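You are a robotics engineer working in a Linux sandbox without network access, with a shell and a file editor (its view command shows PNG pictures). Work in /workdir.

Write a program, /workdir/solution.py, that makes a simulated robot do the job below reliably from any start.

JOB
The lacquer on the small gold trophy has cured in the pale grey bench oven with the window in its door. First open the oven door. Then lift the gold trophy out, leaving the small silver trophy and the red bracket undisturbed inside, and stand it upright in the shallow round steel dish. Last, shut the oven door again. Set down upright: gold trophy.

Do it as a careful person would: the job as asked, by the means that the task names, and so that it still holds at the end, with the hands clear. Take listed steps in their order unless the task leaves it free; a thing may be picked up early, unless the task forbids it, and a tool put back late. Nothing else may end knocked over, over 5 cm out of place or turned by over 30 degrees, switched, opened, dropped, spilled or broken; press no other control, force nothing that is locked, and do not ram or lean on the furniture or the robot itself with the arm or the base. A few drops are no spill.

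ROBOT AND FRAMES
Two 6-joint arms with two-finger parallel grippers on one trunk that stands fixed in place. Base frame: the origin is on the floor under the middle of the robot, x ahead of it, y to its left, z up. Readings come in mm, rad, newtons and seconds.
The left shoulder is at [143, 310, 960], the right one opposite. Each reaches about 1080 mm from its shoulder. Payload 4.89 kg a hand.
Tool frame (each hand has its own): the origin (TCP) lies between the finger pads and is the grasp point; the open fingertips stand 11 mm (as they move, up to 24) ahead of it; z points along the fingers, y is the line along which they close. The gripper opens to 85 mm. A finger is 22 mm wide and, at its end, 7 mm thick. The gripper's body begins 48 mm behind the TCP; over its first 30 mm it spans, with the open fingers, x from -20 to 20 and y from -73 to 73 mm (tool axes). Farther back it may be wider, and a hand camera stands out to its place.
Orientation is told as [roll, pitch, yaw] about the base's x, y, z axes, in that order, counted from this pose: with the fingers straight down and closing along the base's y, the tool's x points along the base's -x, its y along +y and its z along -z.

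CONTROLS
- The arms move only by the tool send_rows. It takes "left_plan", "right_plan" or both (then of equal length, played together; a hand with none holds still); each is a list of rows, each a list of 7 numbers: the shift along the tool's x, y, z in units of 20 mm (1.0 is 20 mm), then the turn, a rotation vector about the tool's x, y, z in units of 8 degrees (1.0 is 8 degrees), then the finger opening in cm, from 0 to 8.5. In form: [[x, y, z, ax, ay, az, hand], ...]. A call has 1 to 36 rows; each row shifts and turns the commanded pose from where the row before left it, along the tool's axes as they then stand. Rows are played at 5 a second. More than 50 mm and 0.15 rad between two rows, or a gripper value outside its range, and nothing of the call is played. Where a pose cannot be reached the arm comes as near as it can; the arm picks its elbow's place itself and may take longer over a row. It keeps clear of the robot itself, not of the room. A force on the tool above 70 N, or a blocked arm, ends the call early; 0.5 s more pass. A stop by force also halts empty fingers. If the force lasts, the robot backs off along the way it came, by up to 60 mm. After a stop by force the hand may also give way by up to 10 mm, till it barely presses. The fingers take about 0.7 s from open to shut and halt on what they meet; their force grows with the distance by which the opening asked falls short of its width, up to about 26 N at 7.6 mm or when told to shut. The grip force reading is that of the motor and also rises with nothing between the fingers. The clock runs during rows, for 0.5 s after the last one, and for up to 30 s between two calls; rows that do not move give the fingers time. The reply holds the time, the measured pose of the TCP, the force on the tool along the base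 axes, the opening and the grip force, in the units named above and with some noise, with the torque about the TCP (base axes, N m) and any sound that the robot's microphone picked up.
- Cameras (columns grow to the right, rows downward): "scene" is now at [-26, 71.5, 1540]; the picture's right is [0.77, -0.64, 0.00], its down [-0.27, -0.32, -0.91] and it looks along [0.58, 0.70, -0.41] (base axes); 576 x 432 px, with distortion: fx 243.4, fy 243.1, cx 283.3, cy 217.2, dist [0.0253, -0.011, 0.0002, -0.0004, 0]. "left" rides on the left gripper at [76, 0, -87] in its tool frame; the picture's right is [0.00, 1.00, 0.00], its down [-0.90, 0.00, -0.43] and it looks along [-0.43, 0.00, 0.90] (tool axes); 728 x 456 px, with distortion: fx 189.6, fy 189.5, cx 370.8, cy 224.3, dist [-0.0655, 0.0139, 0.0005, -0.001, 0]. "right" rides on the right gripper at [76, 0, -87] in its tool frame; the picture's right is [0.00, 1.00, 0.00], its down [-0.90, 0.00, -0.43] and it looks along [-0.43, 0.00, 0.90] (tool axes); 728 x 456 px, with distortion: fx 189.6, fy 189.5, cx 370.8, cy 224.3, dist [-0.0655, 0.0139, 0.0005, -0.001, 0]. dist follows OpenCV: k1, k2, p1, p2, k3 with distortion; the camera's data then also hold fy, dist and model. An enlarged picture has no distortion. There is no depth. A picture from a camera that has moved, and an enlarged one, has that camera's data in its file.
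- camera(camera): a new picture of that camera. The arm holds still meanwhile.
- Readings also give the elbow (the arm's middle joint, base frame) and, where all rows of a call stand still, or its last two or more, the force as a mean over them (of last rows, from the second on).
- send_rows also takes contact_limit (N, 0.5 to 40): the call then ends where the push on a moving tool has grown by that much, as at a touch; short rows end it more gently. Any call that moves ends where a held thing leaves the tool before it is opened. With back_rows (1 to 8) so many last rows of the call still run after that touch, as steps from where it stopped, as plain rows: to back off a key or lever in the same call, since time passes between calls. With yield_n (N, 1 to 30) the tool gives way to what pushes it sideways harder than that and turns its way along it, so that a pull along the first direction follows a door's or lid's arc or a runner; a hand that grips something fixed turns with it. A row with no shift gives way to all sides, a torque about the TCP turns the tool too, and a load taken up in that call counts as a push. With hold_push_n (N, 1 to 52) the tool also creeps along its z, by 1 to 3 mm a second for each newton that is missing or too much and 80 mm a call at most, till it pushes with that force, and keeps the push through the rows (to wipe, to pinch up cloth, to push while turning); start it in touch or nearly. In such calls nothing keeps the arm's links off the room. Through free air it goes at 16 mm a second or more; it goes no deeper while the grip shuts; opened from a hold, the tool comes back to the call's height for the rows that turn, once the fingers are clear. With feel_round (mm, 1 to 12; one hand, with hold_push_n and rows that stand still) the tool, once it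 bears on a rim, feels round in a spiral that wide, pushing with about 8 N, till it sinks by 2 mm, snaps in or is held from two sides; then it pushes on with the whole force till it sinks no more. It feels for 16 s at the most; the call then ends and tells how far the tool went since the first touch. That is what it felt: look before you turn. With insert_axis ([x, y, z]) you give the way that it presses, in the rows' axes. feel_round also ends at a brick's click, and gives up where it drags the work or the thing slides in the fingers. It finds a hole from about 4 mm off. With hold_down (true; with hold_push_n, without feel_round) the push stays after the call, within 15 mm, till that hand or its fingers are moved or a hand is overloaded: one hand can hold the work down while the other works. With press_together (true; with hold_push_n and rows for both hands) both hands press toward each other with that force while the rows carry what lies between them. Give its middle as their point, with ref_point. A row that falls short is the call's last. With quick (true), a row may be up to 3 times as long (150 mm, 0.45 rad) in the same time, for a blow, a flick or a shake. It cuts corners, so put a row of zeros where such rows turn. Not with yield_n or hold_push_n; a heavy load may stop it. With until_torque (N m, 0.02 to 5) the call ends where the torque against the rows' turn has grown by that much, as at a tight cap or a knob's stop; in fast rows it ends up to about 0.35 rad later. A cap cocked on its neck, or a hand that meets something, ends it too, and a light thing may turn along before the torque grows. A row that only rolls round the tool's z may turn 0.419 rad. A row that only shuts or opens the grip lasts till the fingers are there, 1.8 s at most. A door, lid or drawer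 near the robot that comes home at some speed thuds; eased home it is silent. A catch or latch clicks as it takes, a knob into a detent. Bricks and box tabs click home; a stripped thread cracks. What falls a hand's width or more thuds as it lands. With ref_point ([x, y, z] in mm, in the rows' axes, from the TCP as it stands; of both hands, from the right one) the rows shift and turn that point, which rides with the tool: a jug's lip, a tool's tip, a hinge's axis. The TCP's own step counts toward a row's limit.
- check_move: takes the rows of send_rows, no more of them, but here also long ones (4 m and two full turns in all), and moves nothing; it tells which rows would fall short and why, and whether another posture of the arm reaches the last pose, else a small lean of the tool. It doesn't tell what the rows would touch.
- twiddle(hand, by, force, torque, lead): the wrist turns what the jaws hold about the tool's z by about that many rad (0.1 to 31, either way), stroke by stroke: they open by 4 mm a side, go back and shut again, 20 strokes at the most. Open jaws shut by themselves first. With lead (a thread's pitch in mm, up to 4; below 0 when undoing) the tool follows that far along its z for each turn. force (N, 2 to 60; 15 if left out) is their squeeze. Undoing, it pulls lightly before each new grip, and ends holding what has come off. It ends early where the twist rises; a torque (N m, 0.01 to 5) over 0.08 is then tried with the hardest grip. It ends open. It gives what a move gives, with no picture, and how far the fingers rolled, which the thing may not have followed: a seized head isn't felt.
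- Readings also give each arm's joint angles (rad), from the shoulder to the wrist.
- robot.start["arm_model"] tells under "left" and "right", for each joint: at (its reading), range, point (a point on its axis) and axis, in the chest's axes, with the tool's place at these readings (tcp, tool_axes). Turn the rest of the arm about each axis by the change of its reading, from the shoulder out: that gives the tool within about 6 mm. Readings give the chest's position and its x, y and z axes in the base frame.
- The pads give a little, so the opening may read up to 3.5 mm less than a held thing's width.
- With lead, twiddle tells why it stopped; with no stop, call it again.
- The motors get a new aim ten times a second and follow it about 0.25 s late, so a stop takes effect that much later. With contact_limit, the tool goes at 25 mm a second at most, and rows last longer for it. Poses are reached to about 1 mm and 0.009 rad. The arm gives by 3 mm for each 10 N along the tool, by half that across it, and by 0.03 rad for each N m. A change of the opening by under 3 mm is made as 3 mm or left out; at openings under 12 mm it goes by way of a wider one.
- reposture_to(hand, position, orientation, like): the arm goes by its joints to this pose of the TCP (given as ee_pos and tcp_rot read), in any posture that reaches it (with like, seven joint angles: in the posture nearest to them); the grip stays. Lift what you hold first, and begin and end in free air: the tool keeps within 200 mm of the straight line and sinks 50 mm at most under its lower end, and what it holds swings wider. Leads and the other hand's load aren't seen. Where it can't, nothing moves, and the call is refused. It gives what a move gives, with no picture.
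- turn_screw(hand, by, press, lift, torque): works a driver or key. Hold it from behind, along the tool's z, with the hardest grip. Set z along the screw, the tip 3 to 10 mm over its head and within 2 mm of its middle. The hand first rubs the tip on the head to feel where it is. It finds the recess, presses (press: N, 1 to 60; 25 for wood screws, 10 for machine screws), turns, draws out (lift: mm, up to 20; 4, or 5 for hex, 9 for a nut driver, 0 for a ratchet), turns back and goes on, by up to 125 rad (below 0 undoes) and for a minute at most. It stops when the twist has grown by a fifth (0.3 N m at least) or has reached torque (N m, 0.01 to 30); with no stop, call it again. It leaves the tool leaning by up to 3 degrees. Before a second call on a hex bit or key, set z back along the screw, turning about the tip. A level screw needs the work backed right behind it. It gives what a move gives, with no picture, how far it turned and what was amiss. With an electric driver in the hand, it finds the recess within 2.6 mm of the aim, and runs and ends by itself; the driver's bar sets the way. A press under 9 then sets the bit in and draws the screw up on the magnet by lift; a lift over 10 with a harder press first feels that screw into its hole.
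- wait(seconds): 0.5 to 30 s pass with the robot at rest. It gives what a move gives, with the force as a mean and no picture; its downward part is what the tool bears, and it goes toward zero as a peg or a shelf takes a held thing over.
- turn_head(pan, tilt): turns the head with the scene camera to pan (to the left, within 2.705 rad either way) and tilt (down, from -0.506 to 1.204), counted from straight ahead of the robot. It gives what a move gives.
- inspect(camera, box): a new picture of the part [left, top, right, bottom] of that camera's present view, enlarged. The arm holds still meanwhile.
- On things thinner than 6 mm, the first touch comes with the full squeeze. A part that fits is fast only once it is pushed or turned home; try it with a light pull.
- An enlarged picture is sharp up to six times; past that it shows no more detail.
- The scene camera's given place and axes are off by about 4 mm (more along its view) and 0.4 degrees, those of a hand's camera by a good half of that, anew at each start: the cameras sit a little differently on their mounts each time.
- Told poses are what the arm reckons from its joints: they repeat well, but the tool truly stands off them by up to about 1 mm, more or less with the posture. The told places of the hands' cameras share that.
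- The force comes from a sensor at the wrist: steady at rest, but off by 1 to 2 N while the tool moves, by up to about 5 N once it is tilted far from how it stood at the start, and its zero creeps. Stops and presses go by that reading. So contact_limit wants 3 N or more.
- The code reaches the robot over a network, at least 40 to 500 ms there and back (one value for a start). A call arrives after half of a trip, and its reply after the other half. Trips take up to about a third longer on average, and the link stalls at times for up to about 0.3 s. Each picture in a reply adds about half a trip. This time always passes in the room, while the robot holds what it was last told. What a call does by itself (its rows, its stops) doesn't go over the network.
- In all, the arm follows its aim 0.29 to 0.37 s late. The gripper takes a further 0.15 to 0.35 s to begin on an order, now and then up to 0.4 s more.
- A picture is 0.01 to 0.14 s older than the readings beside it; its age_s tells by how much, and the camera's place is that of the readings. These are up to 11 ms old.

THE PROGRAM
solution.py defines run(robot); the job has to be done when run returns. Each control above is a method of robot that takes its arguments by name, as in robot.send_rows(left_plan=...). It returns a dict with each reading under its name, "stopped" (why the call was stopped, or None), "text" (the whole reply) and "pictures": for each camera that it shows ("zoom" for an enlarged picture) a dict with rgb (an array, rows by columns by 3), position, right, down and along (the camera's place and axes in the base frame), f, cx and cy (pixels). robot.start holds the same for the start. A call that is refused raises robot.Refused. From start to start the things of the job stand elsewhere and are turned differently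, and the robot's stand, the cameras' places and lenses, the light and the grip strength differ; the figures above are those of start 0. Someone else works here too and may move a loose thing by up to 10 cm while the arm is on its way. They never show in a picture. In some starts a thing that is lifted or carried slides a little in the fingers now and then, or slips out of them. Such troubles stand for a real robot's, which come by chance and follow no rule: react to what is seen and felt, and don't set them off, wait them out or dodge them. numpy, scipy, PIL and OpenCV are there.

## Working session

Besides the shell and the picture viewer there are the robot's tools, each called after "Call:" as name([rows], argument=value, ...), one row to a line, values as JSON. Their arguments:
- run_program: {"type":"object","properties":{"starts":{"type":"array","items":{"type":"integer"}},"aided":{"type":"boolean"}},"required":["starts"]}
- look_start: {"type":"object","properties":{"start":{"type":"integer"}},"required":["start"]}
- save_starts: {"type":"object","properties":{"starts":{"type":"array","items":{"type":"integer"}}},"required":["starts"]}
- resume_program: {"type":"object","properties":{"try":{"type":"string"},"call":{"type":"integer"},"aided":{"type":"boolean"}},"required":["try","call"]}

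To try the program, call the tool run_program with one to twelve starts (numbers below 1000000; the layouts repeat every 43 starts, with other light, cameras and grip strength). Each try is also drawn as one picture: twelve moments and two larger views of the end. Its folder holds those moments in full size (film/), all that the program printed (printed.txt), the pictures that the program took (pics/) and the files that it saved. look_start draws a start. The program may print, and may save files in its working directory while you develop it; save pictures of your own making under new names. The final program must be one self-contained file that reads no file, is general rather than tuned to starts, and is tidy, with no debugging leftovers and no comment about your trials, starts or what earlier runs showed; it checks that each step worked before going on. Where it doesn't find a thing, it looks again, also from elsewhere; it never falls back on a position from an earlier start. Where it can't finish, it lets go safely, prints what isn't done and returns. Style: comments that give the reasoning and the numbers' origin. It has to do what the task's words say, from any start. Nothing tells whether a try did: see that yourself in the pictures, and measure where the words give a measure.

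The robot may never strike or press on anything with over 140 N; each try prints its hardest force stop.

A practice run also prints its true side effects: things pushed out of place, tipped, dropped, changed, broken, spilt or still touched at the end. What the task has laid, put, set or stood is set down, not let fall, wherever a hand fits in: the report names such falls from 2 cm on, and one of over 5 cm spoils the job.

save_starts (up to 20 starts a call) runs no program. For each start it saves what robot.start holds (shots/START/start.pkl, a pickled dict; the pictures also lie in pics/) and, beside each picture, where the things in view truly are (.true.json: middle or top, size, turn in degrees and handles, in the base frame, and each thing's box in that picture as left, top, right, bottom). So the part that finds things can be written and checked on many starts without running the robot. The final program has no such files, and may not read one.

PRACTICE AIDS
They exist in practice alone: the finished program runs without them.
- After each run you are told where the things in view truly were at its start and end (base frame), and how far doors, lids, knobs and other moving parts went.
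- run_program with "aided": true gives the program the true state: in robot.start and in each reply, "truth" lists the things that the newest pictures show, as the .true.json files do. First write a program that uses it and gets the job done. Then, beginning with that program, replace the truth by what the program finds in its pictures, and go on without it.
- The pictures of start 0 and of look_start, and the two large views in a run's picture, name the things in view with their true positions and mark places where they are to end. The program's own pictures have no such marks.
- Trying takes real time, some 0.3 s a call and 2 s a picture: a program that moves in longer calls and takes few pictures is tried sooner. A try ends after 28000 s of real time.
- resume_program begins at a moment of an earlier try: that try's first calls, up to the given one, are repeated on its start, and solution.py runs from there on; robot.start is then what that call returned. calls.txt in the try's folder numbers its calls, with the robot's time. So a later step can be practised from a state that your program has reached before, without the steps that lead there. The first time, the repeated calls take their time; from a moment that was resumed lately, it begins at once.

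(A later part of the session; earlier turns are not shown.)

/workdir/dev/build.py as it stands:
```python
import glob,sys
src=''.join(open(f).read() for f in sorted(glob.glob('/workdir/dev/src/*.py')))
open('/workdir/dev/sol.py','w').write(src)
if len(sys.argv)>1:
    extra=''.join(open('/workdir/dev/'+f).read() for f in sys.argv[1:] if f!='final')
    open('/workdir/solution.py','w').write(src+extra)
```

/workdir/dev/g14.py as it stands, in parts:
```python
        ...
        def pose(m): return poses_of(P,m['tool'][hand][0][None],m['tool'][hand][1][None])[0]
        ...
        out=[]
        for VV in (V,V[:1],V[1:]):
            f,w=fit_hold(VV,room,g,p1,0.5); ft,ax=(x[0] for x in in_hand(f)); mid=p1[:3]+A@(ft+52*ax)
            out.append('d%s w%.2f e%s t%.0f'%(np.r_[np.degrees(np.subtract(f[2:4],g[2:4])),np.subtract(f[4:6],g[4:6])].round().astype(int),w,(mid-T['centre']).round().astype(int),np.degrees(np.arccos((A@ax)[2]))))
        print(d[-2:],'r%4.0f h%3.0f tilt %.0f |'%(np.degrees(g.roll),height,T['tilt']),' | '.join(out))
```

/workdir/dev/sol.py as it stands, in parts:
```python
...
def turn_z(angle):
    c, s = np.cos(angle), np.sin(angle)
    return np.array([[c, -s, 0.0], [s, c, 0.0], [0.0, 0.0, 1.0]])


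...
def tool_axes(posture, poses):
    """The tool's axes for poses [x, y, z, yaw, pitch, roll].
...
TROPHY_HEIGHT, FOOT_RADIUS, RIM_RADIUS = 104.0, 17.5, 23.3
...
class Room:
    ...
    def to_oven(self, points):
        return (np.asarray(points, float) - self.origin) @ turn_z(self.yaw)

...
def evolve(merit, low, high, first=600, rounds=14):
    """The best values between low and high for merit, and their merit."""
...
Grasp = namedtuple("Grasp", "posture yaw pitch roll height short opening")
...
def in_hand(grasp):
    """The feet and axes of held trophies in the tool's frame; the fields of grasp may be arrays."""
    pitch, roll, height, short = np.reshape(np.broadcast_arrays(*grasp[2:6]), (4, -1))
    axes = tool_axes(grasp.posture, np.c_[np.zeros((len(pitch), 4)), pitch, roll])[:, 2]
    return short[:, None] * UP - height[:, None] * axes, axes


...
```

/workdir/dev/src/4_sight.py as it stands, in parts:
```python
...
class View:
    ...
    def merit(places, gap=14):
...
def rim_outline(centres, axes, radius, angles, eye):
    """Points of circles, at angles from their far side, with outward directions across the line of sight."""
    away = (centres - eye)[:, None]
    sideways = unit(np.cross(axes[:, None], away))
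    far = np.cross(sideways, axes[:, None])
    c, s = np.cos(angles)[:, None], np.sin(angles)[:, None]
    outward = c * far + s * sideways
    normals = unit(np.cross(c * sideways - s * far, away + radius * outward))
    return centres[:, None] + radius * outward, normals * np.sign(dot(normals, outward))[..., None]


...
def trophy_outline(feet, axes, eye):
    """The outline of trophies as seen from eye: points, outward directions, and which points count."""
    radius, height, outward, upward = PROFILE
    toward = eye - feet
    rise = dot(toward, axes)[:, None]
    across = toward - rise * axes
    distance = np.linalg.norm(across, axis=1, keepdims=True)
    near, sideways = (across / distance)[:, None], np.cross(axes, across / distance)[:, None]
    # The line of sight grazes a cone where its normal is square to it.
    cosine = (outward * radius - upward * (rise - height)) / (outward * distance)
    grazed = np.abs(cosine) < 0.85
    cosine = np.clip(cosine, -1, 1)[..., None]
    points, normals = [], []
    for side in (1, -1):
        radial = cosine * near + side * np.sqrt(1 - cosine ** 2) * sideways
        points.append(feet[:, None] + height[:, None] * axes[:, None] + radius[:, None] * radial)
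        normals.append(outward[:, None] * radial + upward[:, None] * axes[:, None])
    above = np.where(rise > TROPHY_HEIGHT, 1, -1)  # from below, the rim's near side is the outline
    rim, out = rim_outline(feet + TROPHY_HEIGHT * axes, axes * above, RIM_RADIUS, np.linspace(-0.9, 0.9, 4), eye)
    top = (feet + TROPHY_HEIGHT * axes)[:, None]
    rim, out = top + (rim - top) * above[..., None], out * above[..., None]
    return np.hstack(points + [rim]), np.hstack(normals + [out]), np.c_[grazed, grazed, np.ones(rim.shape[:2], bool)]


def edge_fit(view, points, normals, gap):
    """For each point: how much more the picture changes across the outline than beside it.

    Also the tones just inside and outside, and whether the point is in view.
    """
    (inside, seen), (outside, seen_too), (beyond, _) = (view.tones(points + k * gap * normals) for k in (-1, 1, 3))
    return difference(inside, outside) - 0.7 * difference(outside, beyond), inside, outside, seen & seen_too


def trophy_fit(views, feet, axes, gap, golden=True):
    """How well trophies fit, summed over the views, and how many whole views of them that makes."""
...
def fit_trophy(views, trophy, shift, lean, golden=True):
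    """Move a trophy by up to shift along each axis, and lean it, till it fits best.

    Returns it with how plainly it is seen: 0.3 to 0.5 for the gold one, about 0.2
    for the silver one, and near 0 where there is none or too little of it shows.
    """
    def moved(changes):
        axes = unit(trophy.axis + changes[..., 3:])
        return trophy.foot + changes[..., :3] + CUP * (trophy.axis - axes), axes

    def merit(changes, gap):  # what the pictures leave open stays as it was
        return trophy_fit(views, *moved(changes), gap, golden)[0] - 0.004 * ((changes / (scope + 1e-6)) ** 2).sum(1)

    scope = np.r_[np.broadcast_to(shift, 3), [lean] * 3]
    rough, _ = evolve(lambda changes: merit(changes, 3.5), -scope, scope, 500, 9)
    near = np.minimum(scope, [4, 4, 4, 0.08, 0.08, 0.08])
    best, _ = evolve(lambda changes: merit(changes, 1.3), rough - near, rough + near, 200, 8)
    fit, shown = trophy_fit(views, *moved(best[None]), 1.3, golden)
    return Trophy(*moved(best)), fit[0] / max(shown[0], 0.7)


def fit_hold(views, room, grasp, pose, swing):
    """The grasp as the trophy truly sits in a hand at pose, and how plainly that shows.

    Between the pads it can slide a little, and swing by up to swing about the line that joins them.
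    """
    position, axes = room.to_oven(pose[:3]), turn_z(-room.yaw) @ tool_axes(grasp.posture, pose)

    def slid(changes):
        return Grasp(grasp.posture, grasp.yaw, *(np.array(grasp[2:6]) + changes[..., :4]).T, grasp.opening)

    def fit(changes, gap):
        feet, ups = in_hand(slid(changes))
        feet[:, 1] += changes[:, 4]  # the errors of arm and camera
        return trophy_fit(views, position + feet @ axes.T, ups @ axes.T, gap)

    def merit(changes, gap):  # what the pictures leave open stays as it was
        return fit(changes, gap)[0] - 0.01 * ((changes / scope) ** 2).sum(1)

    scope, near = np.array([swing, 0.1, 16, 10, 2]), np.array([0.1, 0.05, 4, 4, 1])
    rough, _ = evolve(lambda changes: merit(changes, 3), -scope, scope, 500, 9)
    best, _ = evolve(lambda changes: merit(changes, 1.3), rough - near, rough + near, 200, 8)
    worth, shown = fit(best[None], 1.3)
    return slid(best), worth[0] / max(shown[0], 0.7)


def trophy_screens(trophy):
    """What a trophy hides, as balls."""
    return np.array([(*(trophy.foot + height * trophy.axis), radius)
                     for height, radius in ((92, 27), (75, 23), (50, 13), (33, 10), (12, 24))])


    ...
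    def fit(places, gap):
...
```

View /workdir/dev/v.png

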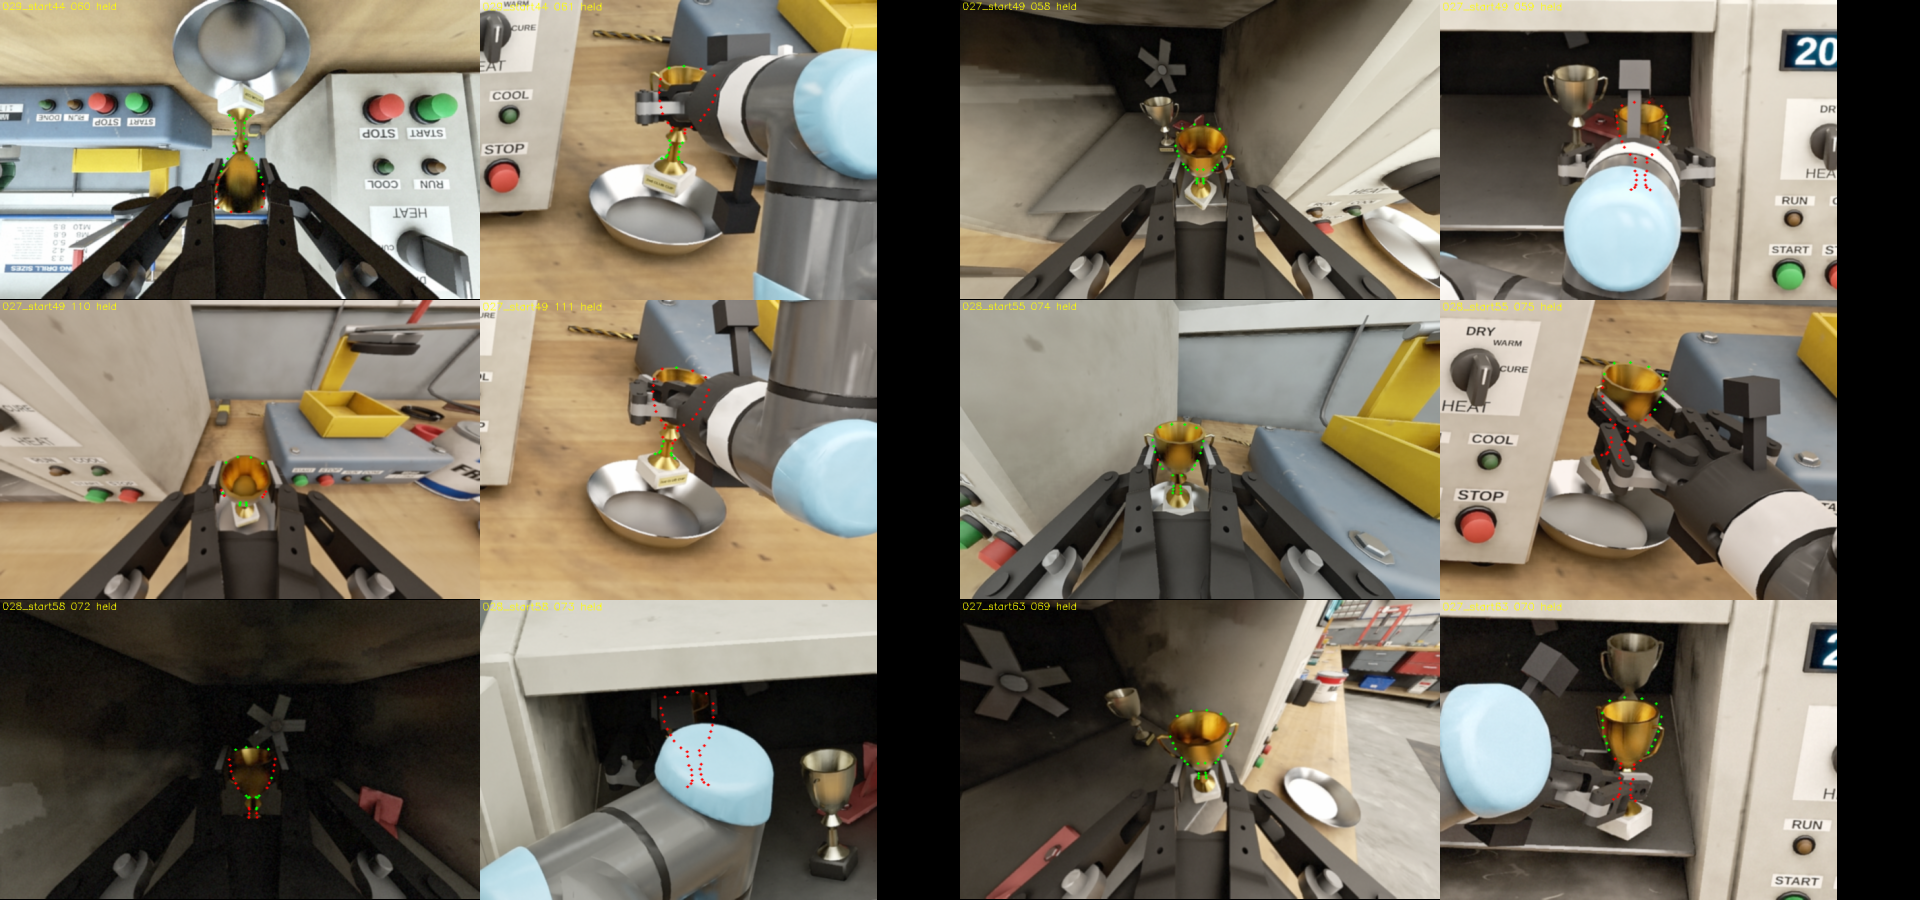

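```bash
cd /workdir/dev; python3 - <<'E'
p='src/4_sight.py'; s=open(p).read()
a=s.index('    above = np.where(rise > TROPHY_HEIGHT'); b=s.index('def edge_fit(')
s=s[:a]+'''    # Of the cup's rim the far side is the outline, or from below the near side.
    # From above, the foot's near side stands out against the block.
    counted = [grazed, grazed]
    for level, size, turn, shows in ((TROPHY_HEIGHT, RIM_RADIUS, np.pi * (rise < TROPHY_HEIGHT), True),
                                     (height[0] - 2, 13.4, np.pi, rise > 0.3 * distance)):
        circle = rim_outline(feet + level * axes, axes, size, turn + np.linspace(-0.9, 0.9, 4), eye)
        points, normals = points + [circle[0]], normals + [circle[1]]
        counted.append(np.broadcast_to(shows, circle[0].shape[:2]))
    return np.hstack(points), np.hstack(normals), np.hstack(counted)


'''+s[b:]
s=s.replace("c, s = np.cos(angles)[:, None], np.sin(angles)[:, None]\n    outward","c, s = np.cos(angles)[..., None], np.sin(angles)[..., None]\n    outward")
s=s.replace('''def fit_hold(views, room, grasp, pose, swing):''','''def fit_hold(views, room, grasp, pose, swing, slide):''').replace("np.array([swing, 0.1, 16, 10, 2])","np.array([swing, 0.06, slide, 0.6 * slide, 1.5])")
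s=s.replace("best, _ = evolve(lambda changes: merit(changes, 1.3), rough - near, rough + near, 200, 8)\n    worth, shown = fit(best","best, _ = evolve(lambda changes: merit(changes, 1.3), np.maximum(rough - near, -scope), np.minimum(rough + near, scope), 200, 8)\n    worth, shown = fit(best")
open(p,'w').write(s)
E
python3 build.py; python3 - <<'E'
s=open('g14.py').read()
a=s.index('        for VV in'); b=s.index("        print(d[-2:]")
s=s[:a]+'''        for g0,sw,sl in ((g,0.04,3),(g,0.6,8),(g._replace(pitch=g.pitch+0.4),0.04,3),(g._replace(pitch=g.pitch+0.4),0.6,8),(g._replace(pitch=g.pitch-0.4),0.04,3)):
            f,w=fit_hold(V,room,g0,p1,sw,sl)
            out.append('%-17s w%.2f'%(np.r_[np.degrees(np.subtract(f[2:4],g[2:4])),np.subtract(f[4:6],g[4:6])].round().astype(int) if sw>.1 else '',w) if sw>.1 else 'w%.2f'%w)
'''+s[b:]
open('g14.py','w').write(s)
E
ulimit -v 1400000; python3 g14.py
```

```text
44 r  -0 h 82 tilt 3 | w0.58 | [-2  0  0 -2]     w0.58 | w0.30 | [-2  0 -1 -2]     w0.58 | w0.38
47 r  12 h 99 tilt 2 | w0.58 | [-1 -1 -1 -1]     w0.58 | w0.32 | [-2 -1 -1  0]     w0.59 | w0.34
49 r 179 h 65 tilt 0 | w0.33 | [-20   0  -2  -2] w0.25 | w0.15 | [-1  0  1  2]     w0.34 | w0.26
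49 r  -0 h 93 tilt 1 | w0.54 | [-1  0  0  2]     w0.54 | w0.29 | [0 0 0 1]         w0.54 | w0.26
49 r   0 h 94 tilt 1 | w0.38 | [-3 -2 -1  1]     w0.37 | w0.13 | [-5 -2 -2  4]     w0.34 | w0.17
49 r   0 h 95 tilt 1 | w0.39 | [-2 -1 -1  0]     w0.39 | w0.13 | [-1 -1  0  1]     w0.39 | w0.20
52 r   1 h 88 tilt 1 | w0.54 | [-5 -1  0  1]     w0.55 | w0.37 | [-5 -1  0  1]     w0.55 | w0.44
53 r  -3 h109 tilt 2 | w0.46 | [-1  0  0  0]     w0.46 | w0.24 | [-2  0  0  0]     w0.46 | w0.24
53 r  -0 h 97 tilt 1 | w0.54 | [-3  0  0  3]     w0.55 | w0.31 | [-2  0  0  3]     w0.55 | w0.25
55 r  -1 h 81 tilt 0 | w0.39 | [-13   1  -6   2] w0.31 | w0.21 | [-6  0 -5  1]     w0.36 | w0.25
57 r  -1 h 99 tilt 0 | w0.59 | [-1  0  1  2]     w0.59 | w0.24 | [-1  0  1  2]     w0.59 | w0.27
58 r   1 h101 tilt 1 | w0.15 | [-14   1  -3   3] w0.12 | w0.07 | [27  0  8 -3]     w0.15 | w0.06
58 r  -1 h 80 tilt 0 | w0.59 | [-2 -1 -2  1]     w0.59 | w0.45 | [-2 -1 -2  1]     w0.59 | w0.41
60 r   0 h 76 tilt 0 | w0.56 | [ 5  0  1 -2]     w0.58 | w0.45 | [ 6  0  1 -2]     w0.58 | w0.39
63 r-178 h 53 tilt 2 | w0.34 | [ 0  3 -4 -2]     w0.36 | w0.16 | [ 0  3 -4 -2]     w0.36 | w0.17
66 r   1 h 58 tilt 0 | w0.47 | [ 9  0 -2  2]     w0.48 | w0.43 | [ 5  0 -1  1]     w0.48 | w0.36
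70 r  -0 h 93 tilt 0 | w0.51 | [-1  2  0  2]     w0.52 | w0.31 | [-1  2  0  3]     w0.52 | w0.25
74 r  -0 h 85 tilt 0 | w0.53 | [ 1  1  2 -1]     w0.53 | w0.36 | [ 2  1  2 -1]     w0.53 | w0.32
```

```bash
cd /workdir/dev; python3 - <<'E'
p='src/4_sight.py'; s=open(p).read()
a=s.index('def fit_hold('); b=s.index('def trophy_screens(')
s=s[:a]+'''def fit_hold(views, room, grasp, pose, swing):
    """The grasp as the trophy truly sits in a hand at pose, and how plainly that shows.

    Between the pads it can slide a little, and swing by up to swing about the line that joins them.
    """
    position, axes = room.to_oven(pose[:3]), turn_z(-room.yaw) @ tool_axes(grasp.posture, pose)

    def slid(changes):  # of pitch, roll, height and short, and sideways for the errors of arm and camera
        return Grasp(grasp.posture, grasp.yaw, *(np.array(grasp[2:6]) + changes[..., :4]).T, grasp.opening)

    def fit(changes):
        feet, ups = in_hand(slid(changes))
        feet[:, 1] += changes[:, 4]
        return trophy_fit(views, position + feet @ axes.T, ups @ axes.T, 1.6)

    def best_near(angle):
        middle, scope = np.array([angle, 0, 0, 0, 0]), np.array([0.07, 0.05, 8, 5, 1.5])
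        changes, worth = evolve(lambda c: fit(c)[0] - 0.006 * (((c - middle) / scope) ** 2).sum(1),
                                middle - scope, middle + scope, 300, 7)
        return changes, worth - 0.04 * (angle != 0)  # fits differ by that much by chance

    count = int(swing / 0.14)
    best, _ = max(map(best_near, 0.14 * np.arange(-count, count + 1)), key=lambda pair: pair[1])
    worth, shown = fit(best[None])
    return slid(best), worth[0] / max(shown[0], 0.7)


'''+s[b:]
open(p,'w').write(s)
s=open('g14.py').read()
a=s.index('        for g0,sw'); b=s.index("        print(d[-2:]")
s=s[:a]+'''        for dp in (0,0.2,-0.2,0.5):
            t=time.time(); f,w=fit_hold(V,room,g._replace(pitch=g.pitch+dp),p1,0.6)
            out.append('%-17s w%.2f'%(np.r_[np.degrees(np.subtract(f[2:4],g[2:4])),np.subtract(f[4:6],g[4:6])].round().astype(int),w))
        out.append('%.1fs'%(time.time()-t))
'''+s[b:]
open('g14.py','w').write(s)
E
python3 build.py; ulimit -v 1400000; python3 g14.py
```

```text
44 r  -0 h 82 tilt 3 | [-1 -1  0 -3]     w0.59 | [-2  0  0 -2]     w0.59 | [-8  1 -3  4]     w0.59 | [-2  0  0 -2]     w0.59 | 0.2s
47 r  12 h 99 tilt 2 | [-3 -1 -2  1]     w0.62 | [-4 -2 -2  4]     w0.61 | [-8 -2 -3  5]     w0.62 | [-3 -1 -2  1]     w0.62 | 0.2s
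49 r 179 h 65 tilt 0 | [-1  0  1  2]     w0.36 | [-17  -1  -1  -5] w0.35 | [-15   1  -1  -5] w0.35 | [-1  0  1  2]     w0.36 | 0.2s
49 r  -0 h 93 tilt 1 | [1 0 1 1]         w0.54 | [0 0 0 2]         w0.54 | [-1  0  0  2]     w0.55 | [ 0 -1  1  2]     w0.54 | 0.2s
49 r   0 h 94 tilt 1 | [-1  0  1  4]     w0.42 | [-1  0  1  3]     w0.41 | [-1  0  1  3]     w0.41 | [-1  0  1  3]     w0.42 | 0.2s
49 r   0 h 95 tilt 1 | [-1  0  0  2]     w0.40 | [-4 -2  0  5]     w0.38 | [-9 -3 -5  1]     w0.36 | [0 0 0 1]         w0.41 | 0.2s
52 r   1 h 88 tilt 1 | [-2  0  1  0]     w0.55 | [-5  0  0  1]     w0.55 | [-10  -2  -1   3] w0.56 | [-3  0  1  0]     w0.55 | 0.2s
53 r  -3 h109 tilt 2 | [-1  0  1  0]     w0.50 | [-2  0  0  1]     w0.50 | [-1 -1  1  1]     w0.49 | [-1 -1  1  1]     w0.50 | 0.2s
53 r  -0 h 97 tilt 1 | [-3  0  0  3]     w0.57 | [-4  0 -1  4]     w0.57 | [-3  0  0  3]     w0.57 | [-3  0  0  3]     w0.57 | 0.2s
55 r  -1 h 81 tilt 0 | [-2  2 -3  2]     w0.42 | [-13   1  -6   1] w0.36 | [-13   1  -6   1] w0.36 | [-5  1 -3  2]     w0.38 | 0.2s
57 r  -1 h 99 tilt 0 | [-1  0  1  2]     w0.61 | [-2  0  1  2]     w0.61 | [-1  0  1  2]     w0.61 | [-1  0  1  2]     w0.61 | 0.2s
58 r   1 h101 tilt 1 | [-3  0  1  3]     w0.18 | [10  0  4 -1]     w0.13 | [-14   2  -2   4] w0.15 | [27  0  8 -2]     w0.16 | 0.2s
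58 r  -1 h 80 tilt 0 | [-1 -1 -2  0]     w0.60 | [-1 -1 -2  0]     w0.60 | [-2 -1 -2  0]     w0.60 | [-1 -1 -2  1]     w0.60 | 0.2s
60 r   0 h 76 tilt 0 | [-1  0  1 -3]     w0.57 | [ 8  1  2 -2]     w0.60 | [-8 -1  1 -2]     w0.56 | [ 6  1  2 -3]     w0.60 | 0.2s
63 r-178 h 53 tilt 2 | [ 0  3 -4 -1]     w0.38 | [-1  3 -4 -2]     w0.38 | [ 0  2 -4 -3]     w0.38 | [ 0  2 -5 -3]     w0.38 | 0.2s
66 r   1 h 58 tilt 0 | [ 3  0 -1  0]     w0.51 | [11  1 -3  4]     w0.51 | [ 4  0 -1  1]     w0.51 | [ 5  0 -1  1]     w0.51 | 0.2s
70 r  -0 h 93 tilt 0 | [-1  1  0  3]     w0.54 | [0 1 0 3]         w0.54 | [-1  1  1  3]     w0.55 | [0 2 0 3]         w0.53 | 0.2s
74 r  -0 h 85 tilt 0 | [0 1 1 0]         w0.54 | [-2  1  0  2]     w0.54 | [-2  1  0  1]     w0.54 | [-2  1  0  1]     w0.53 | 0.2s
```

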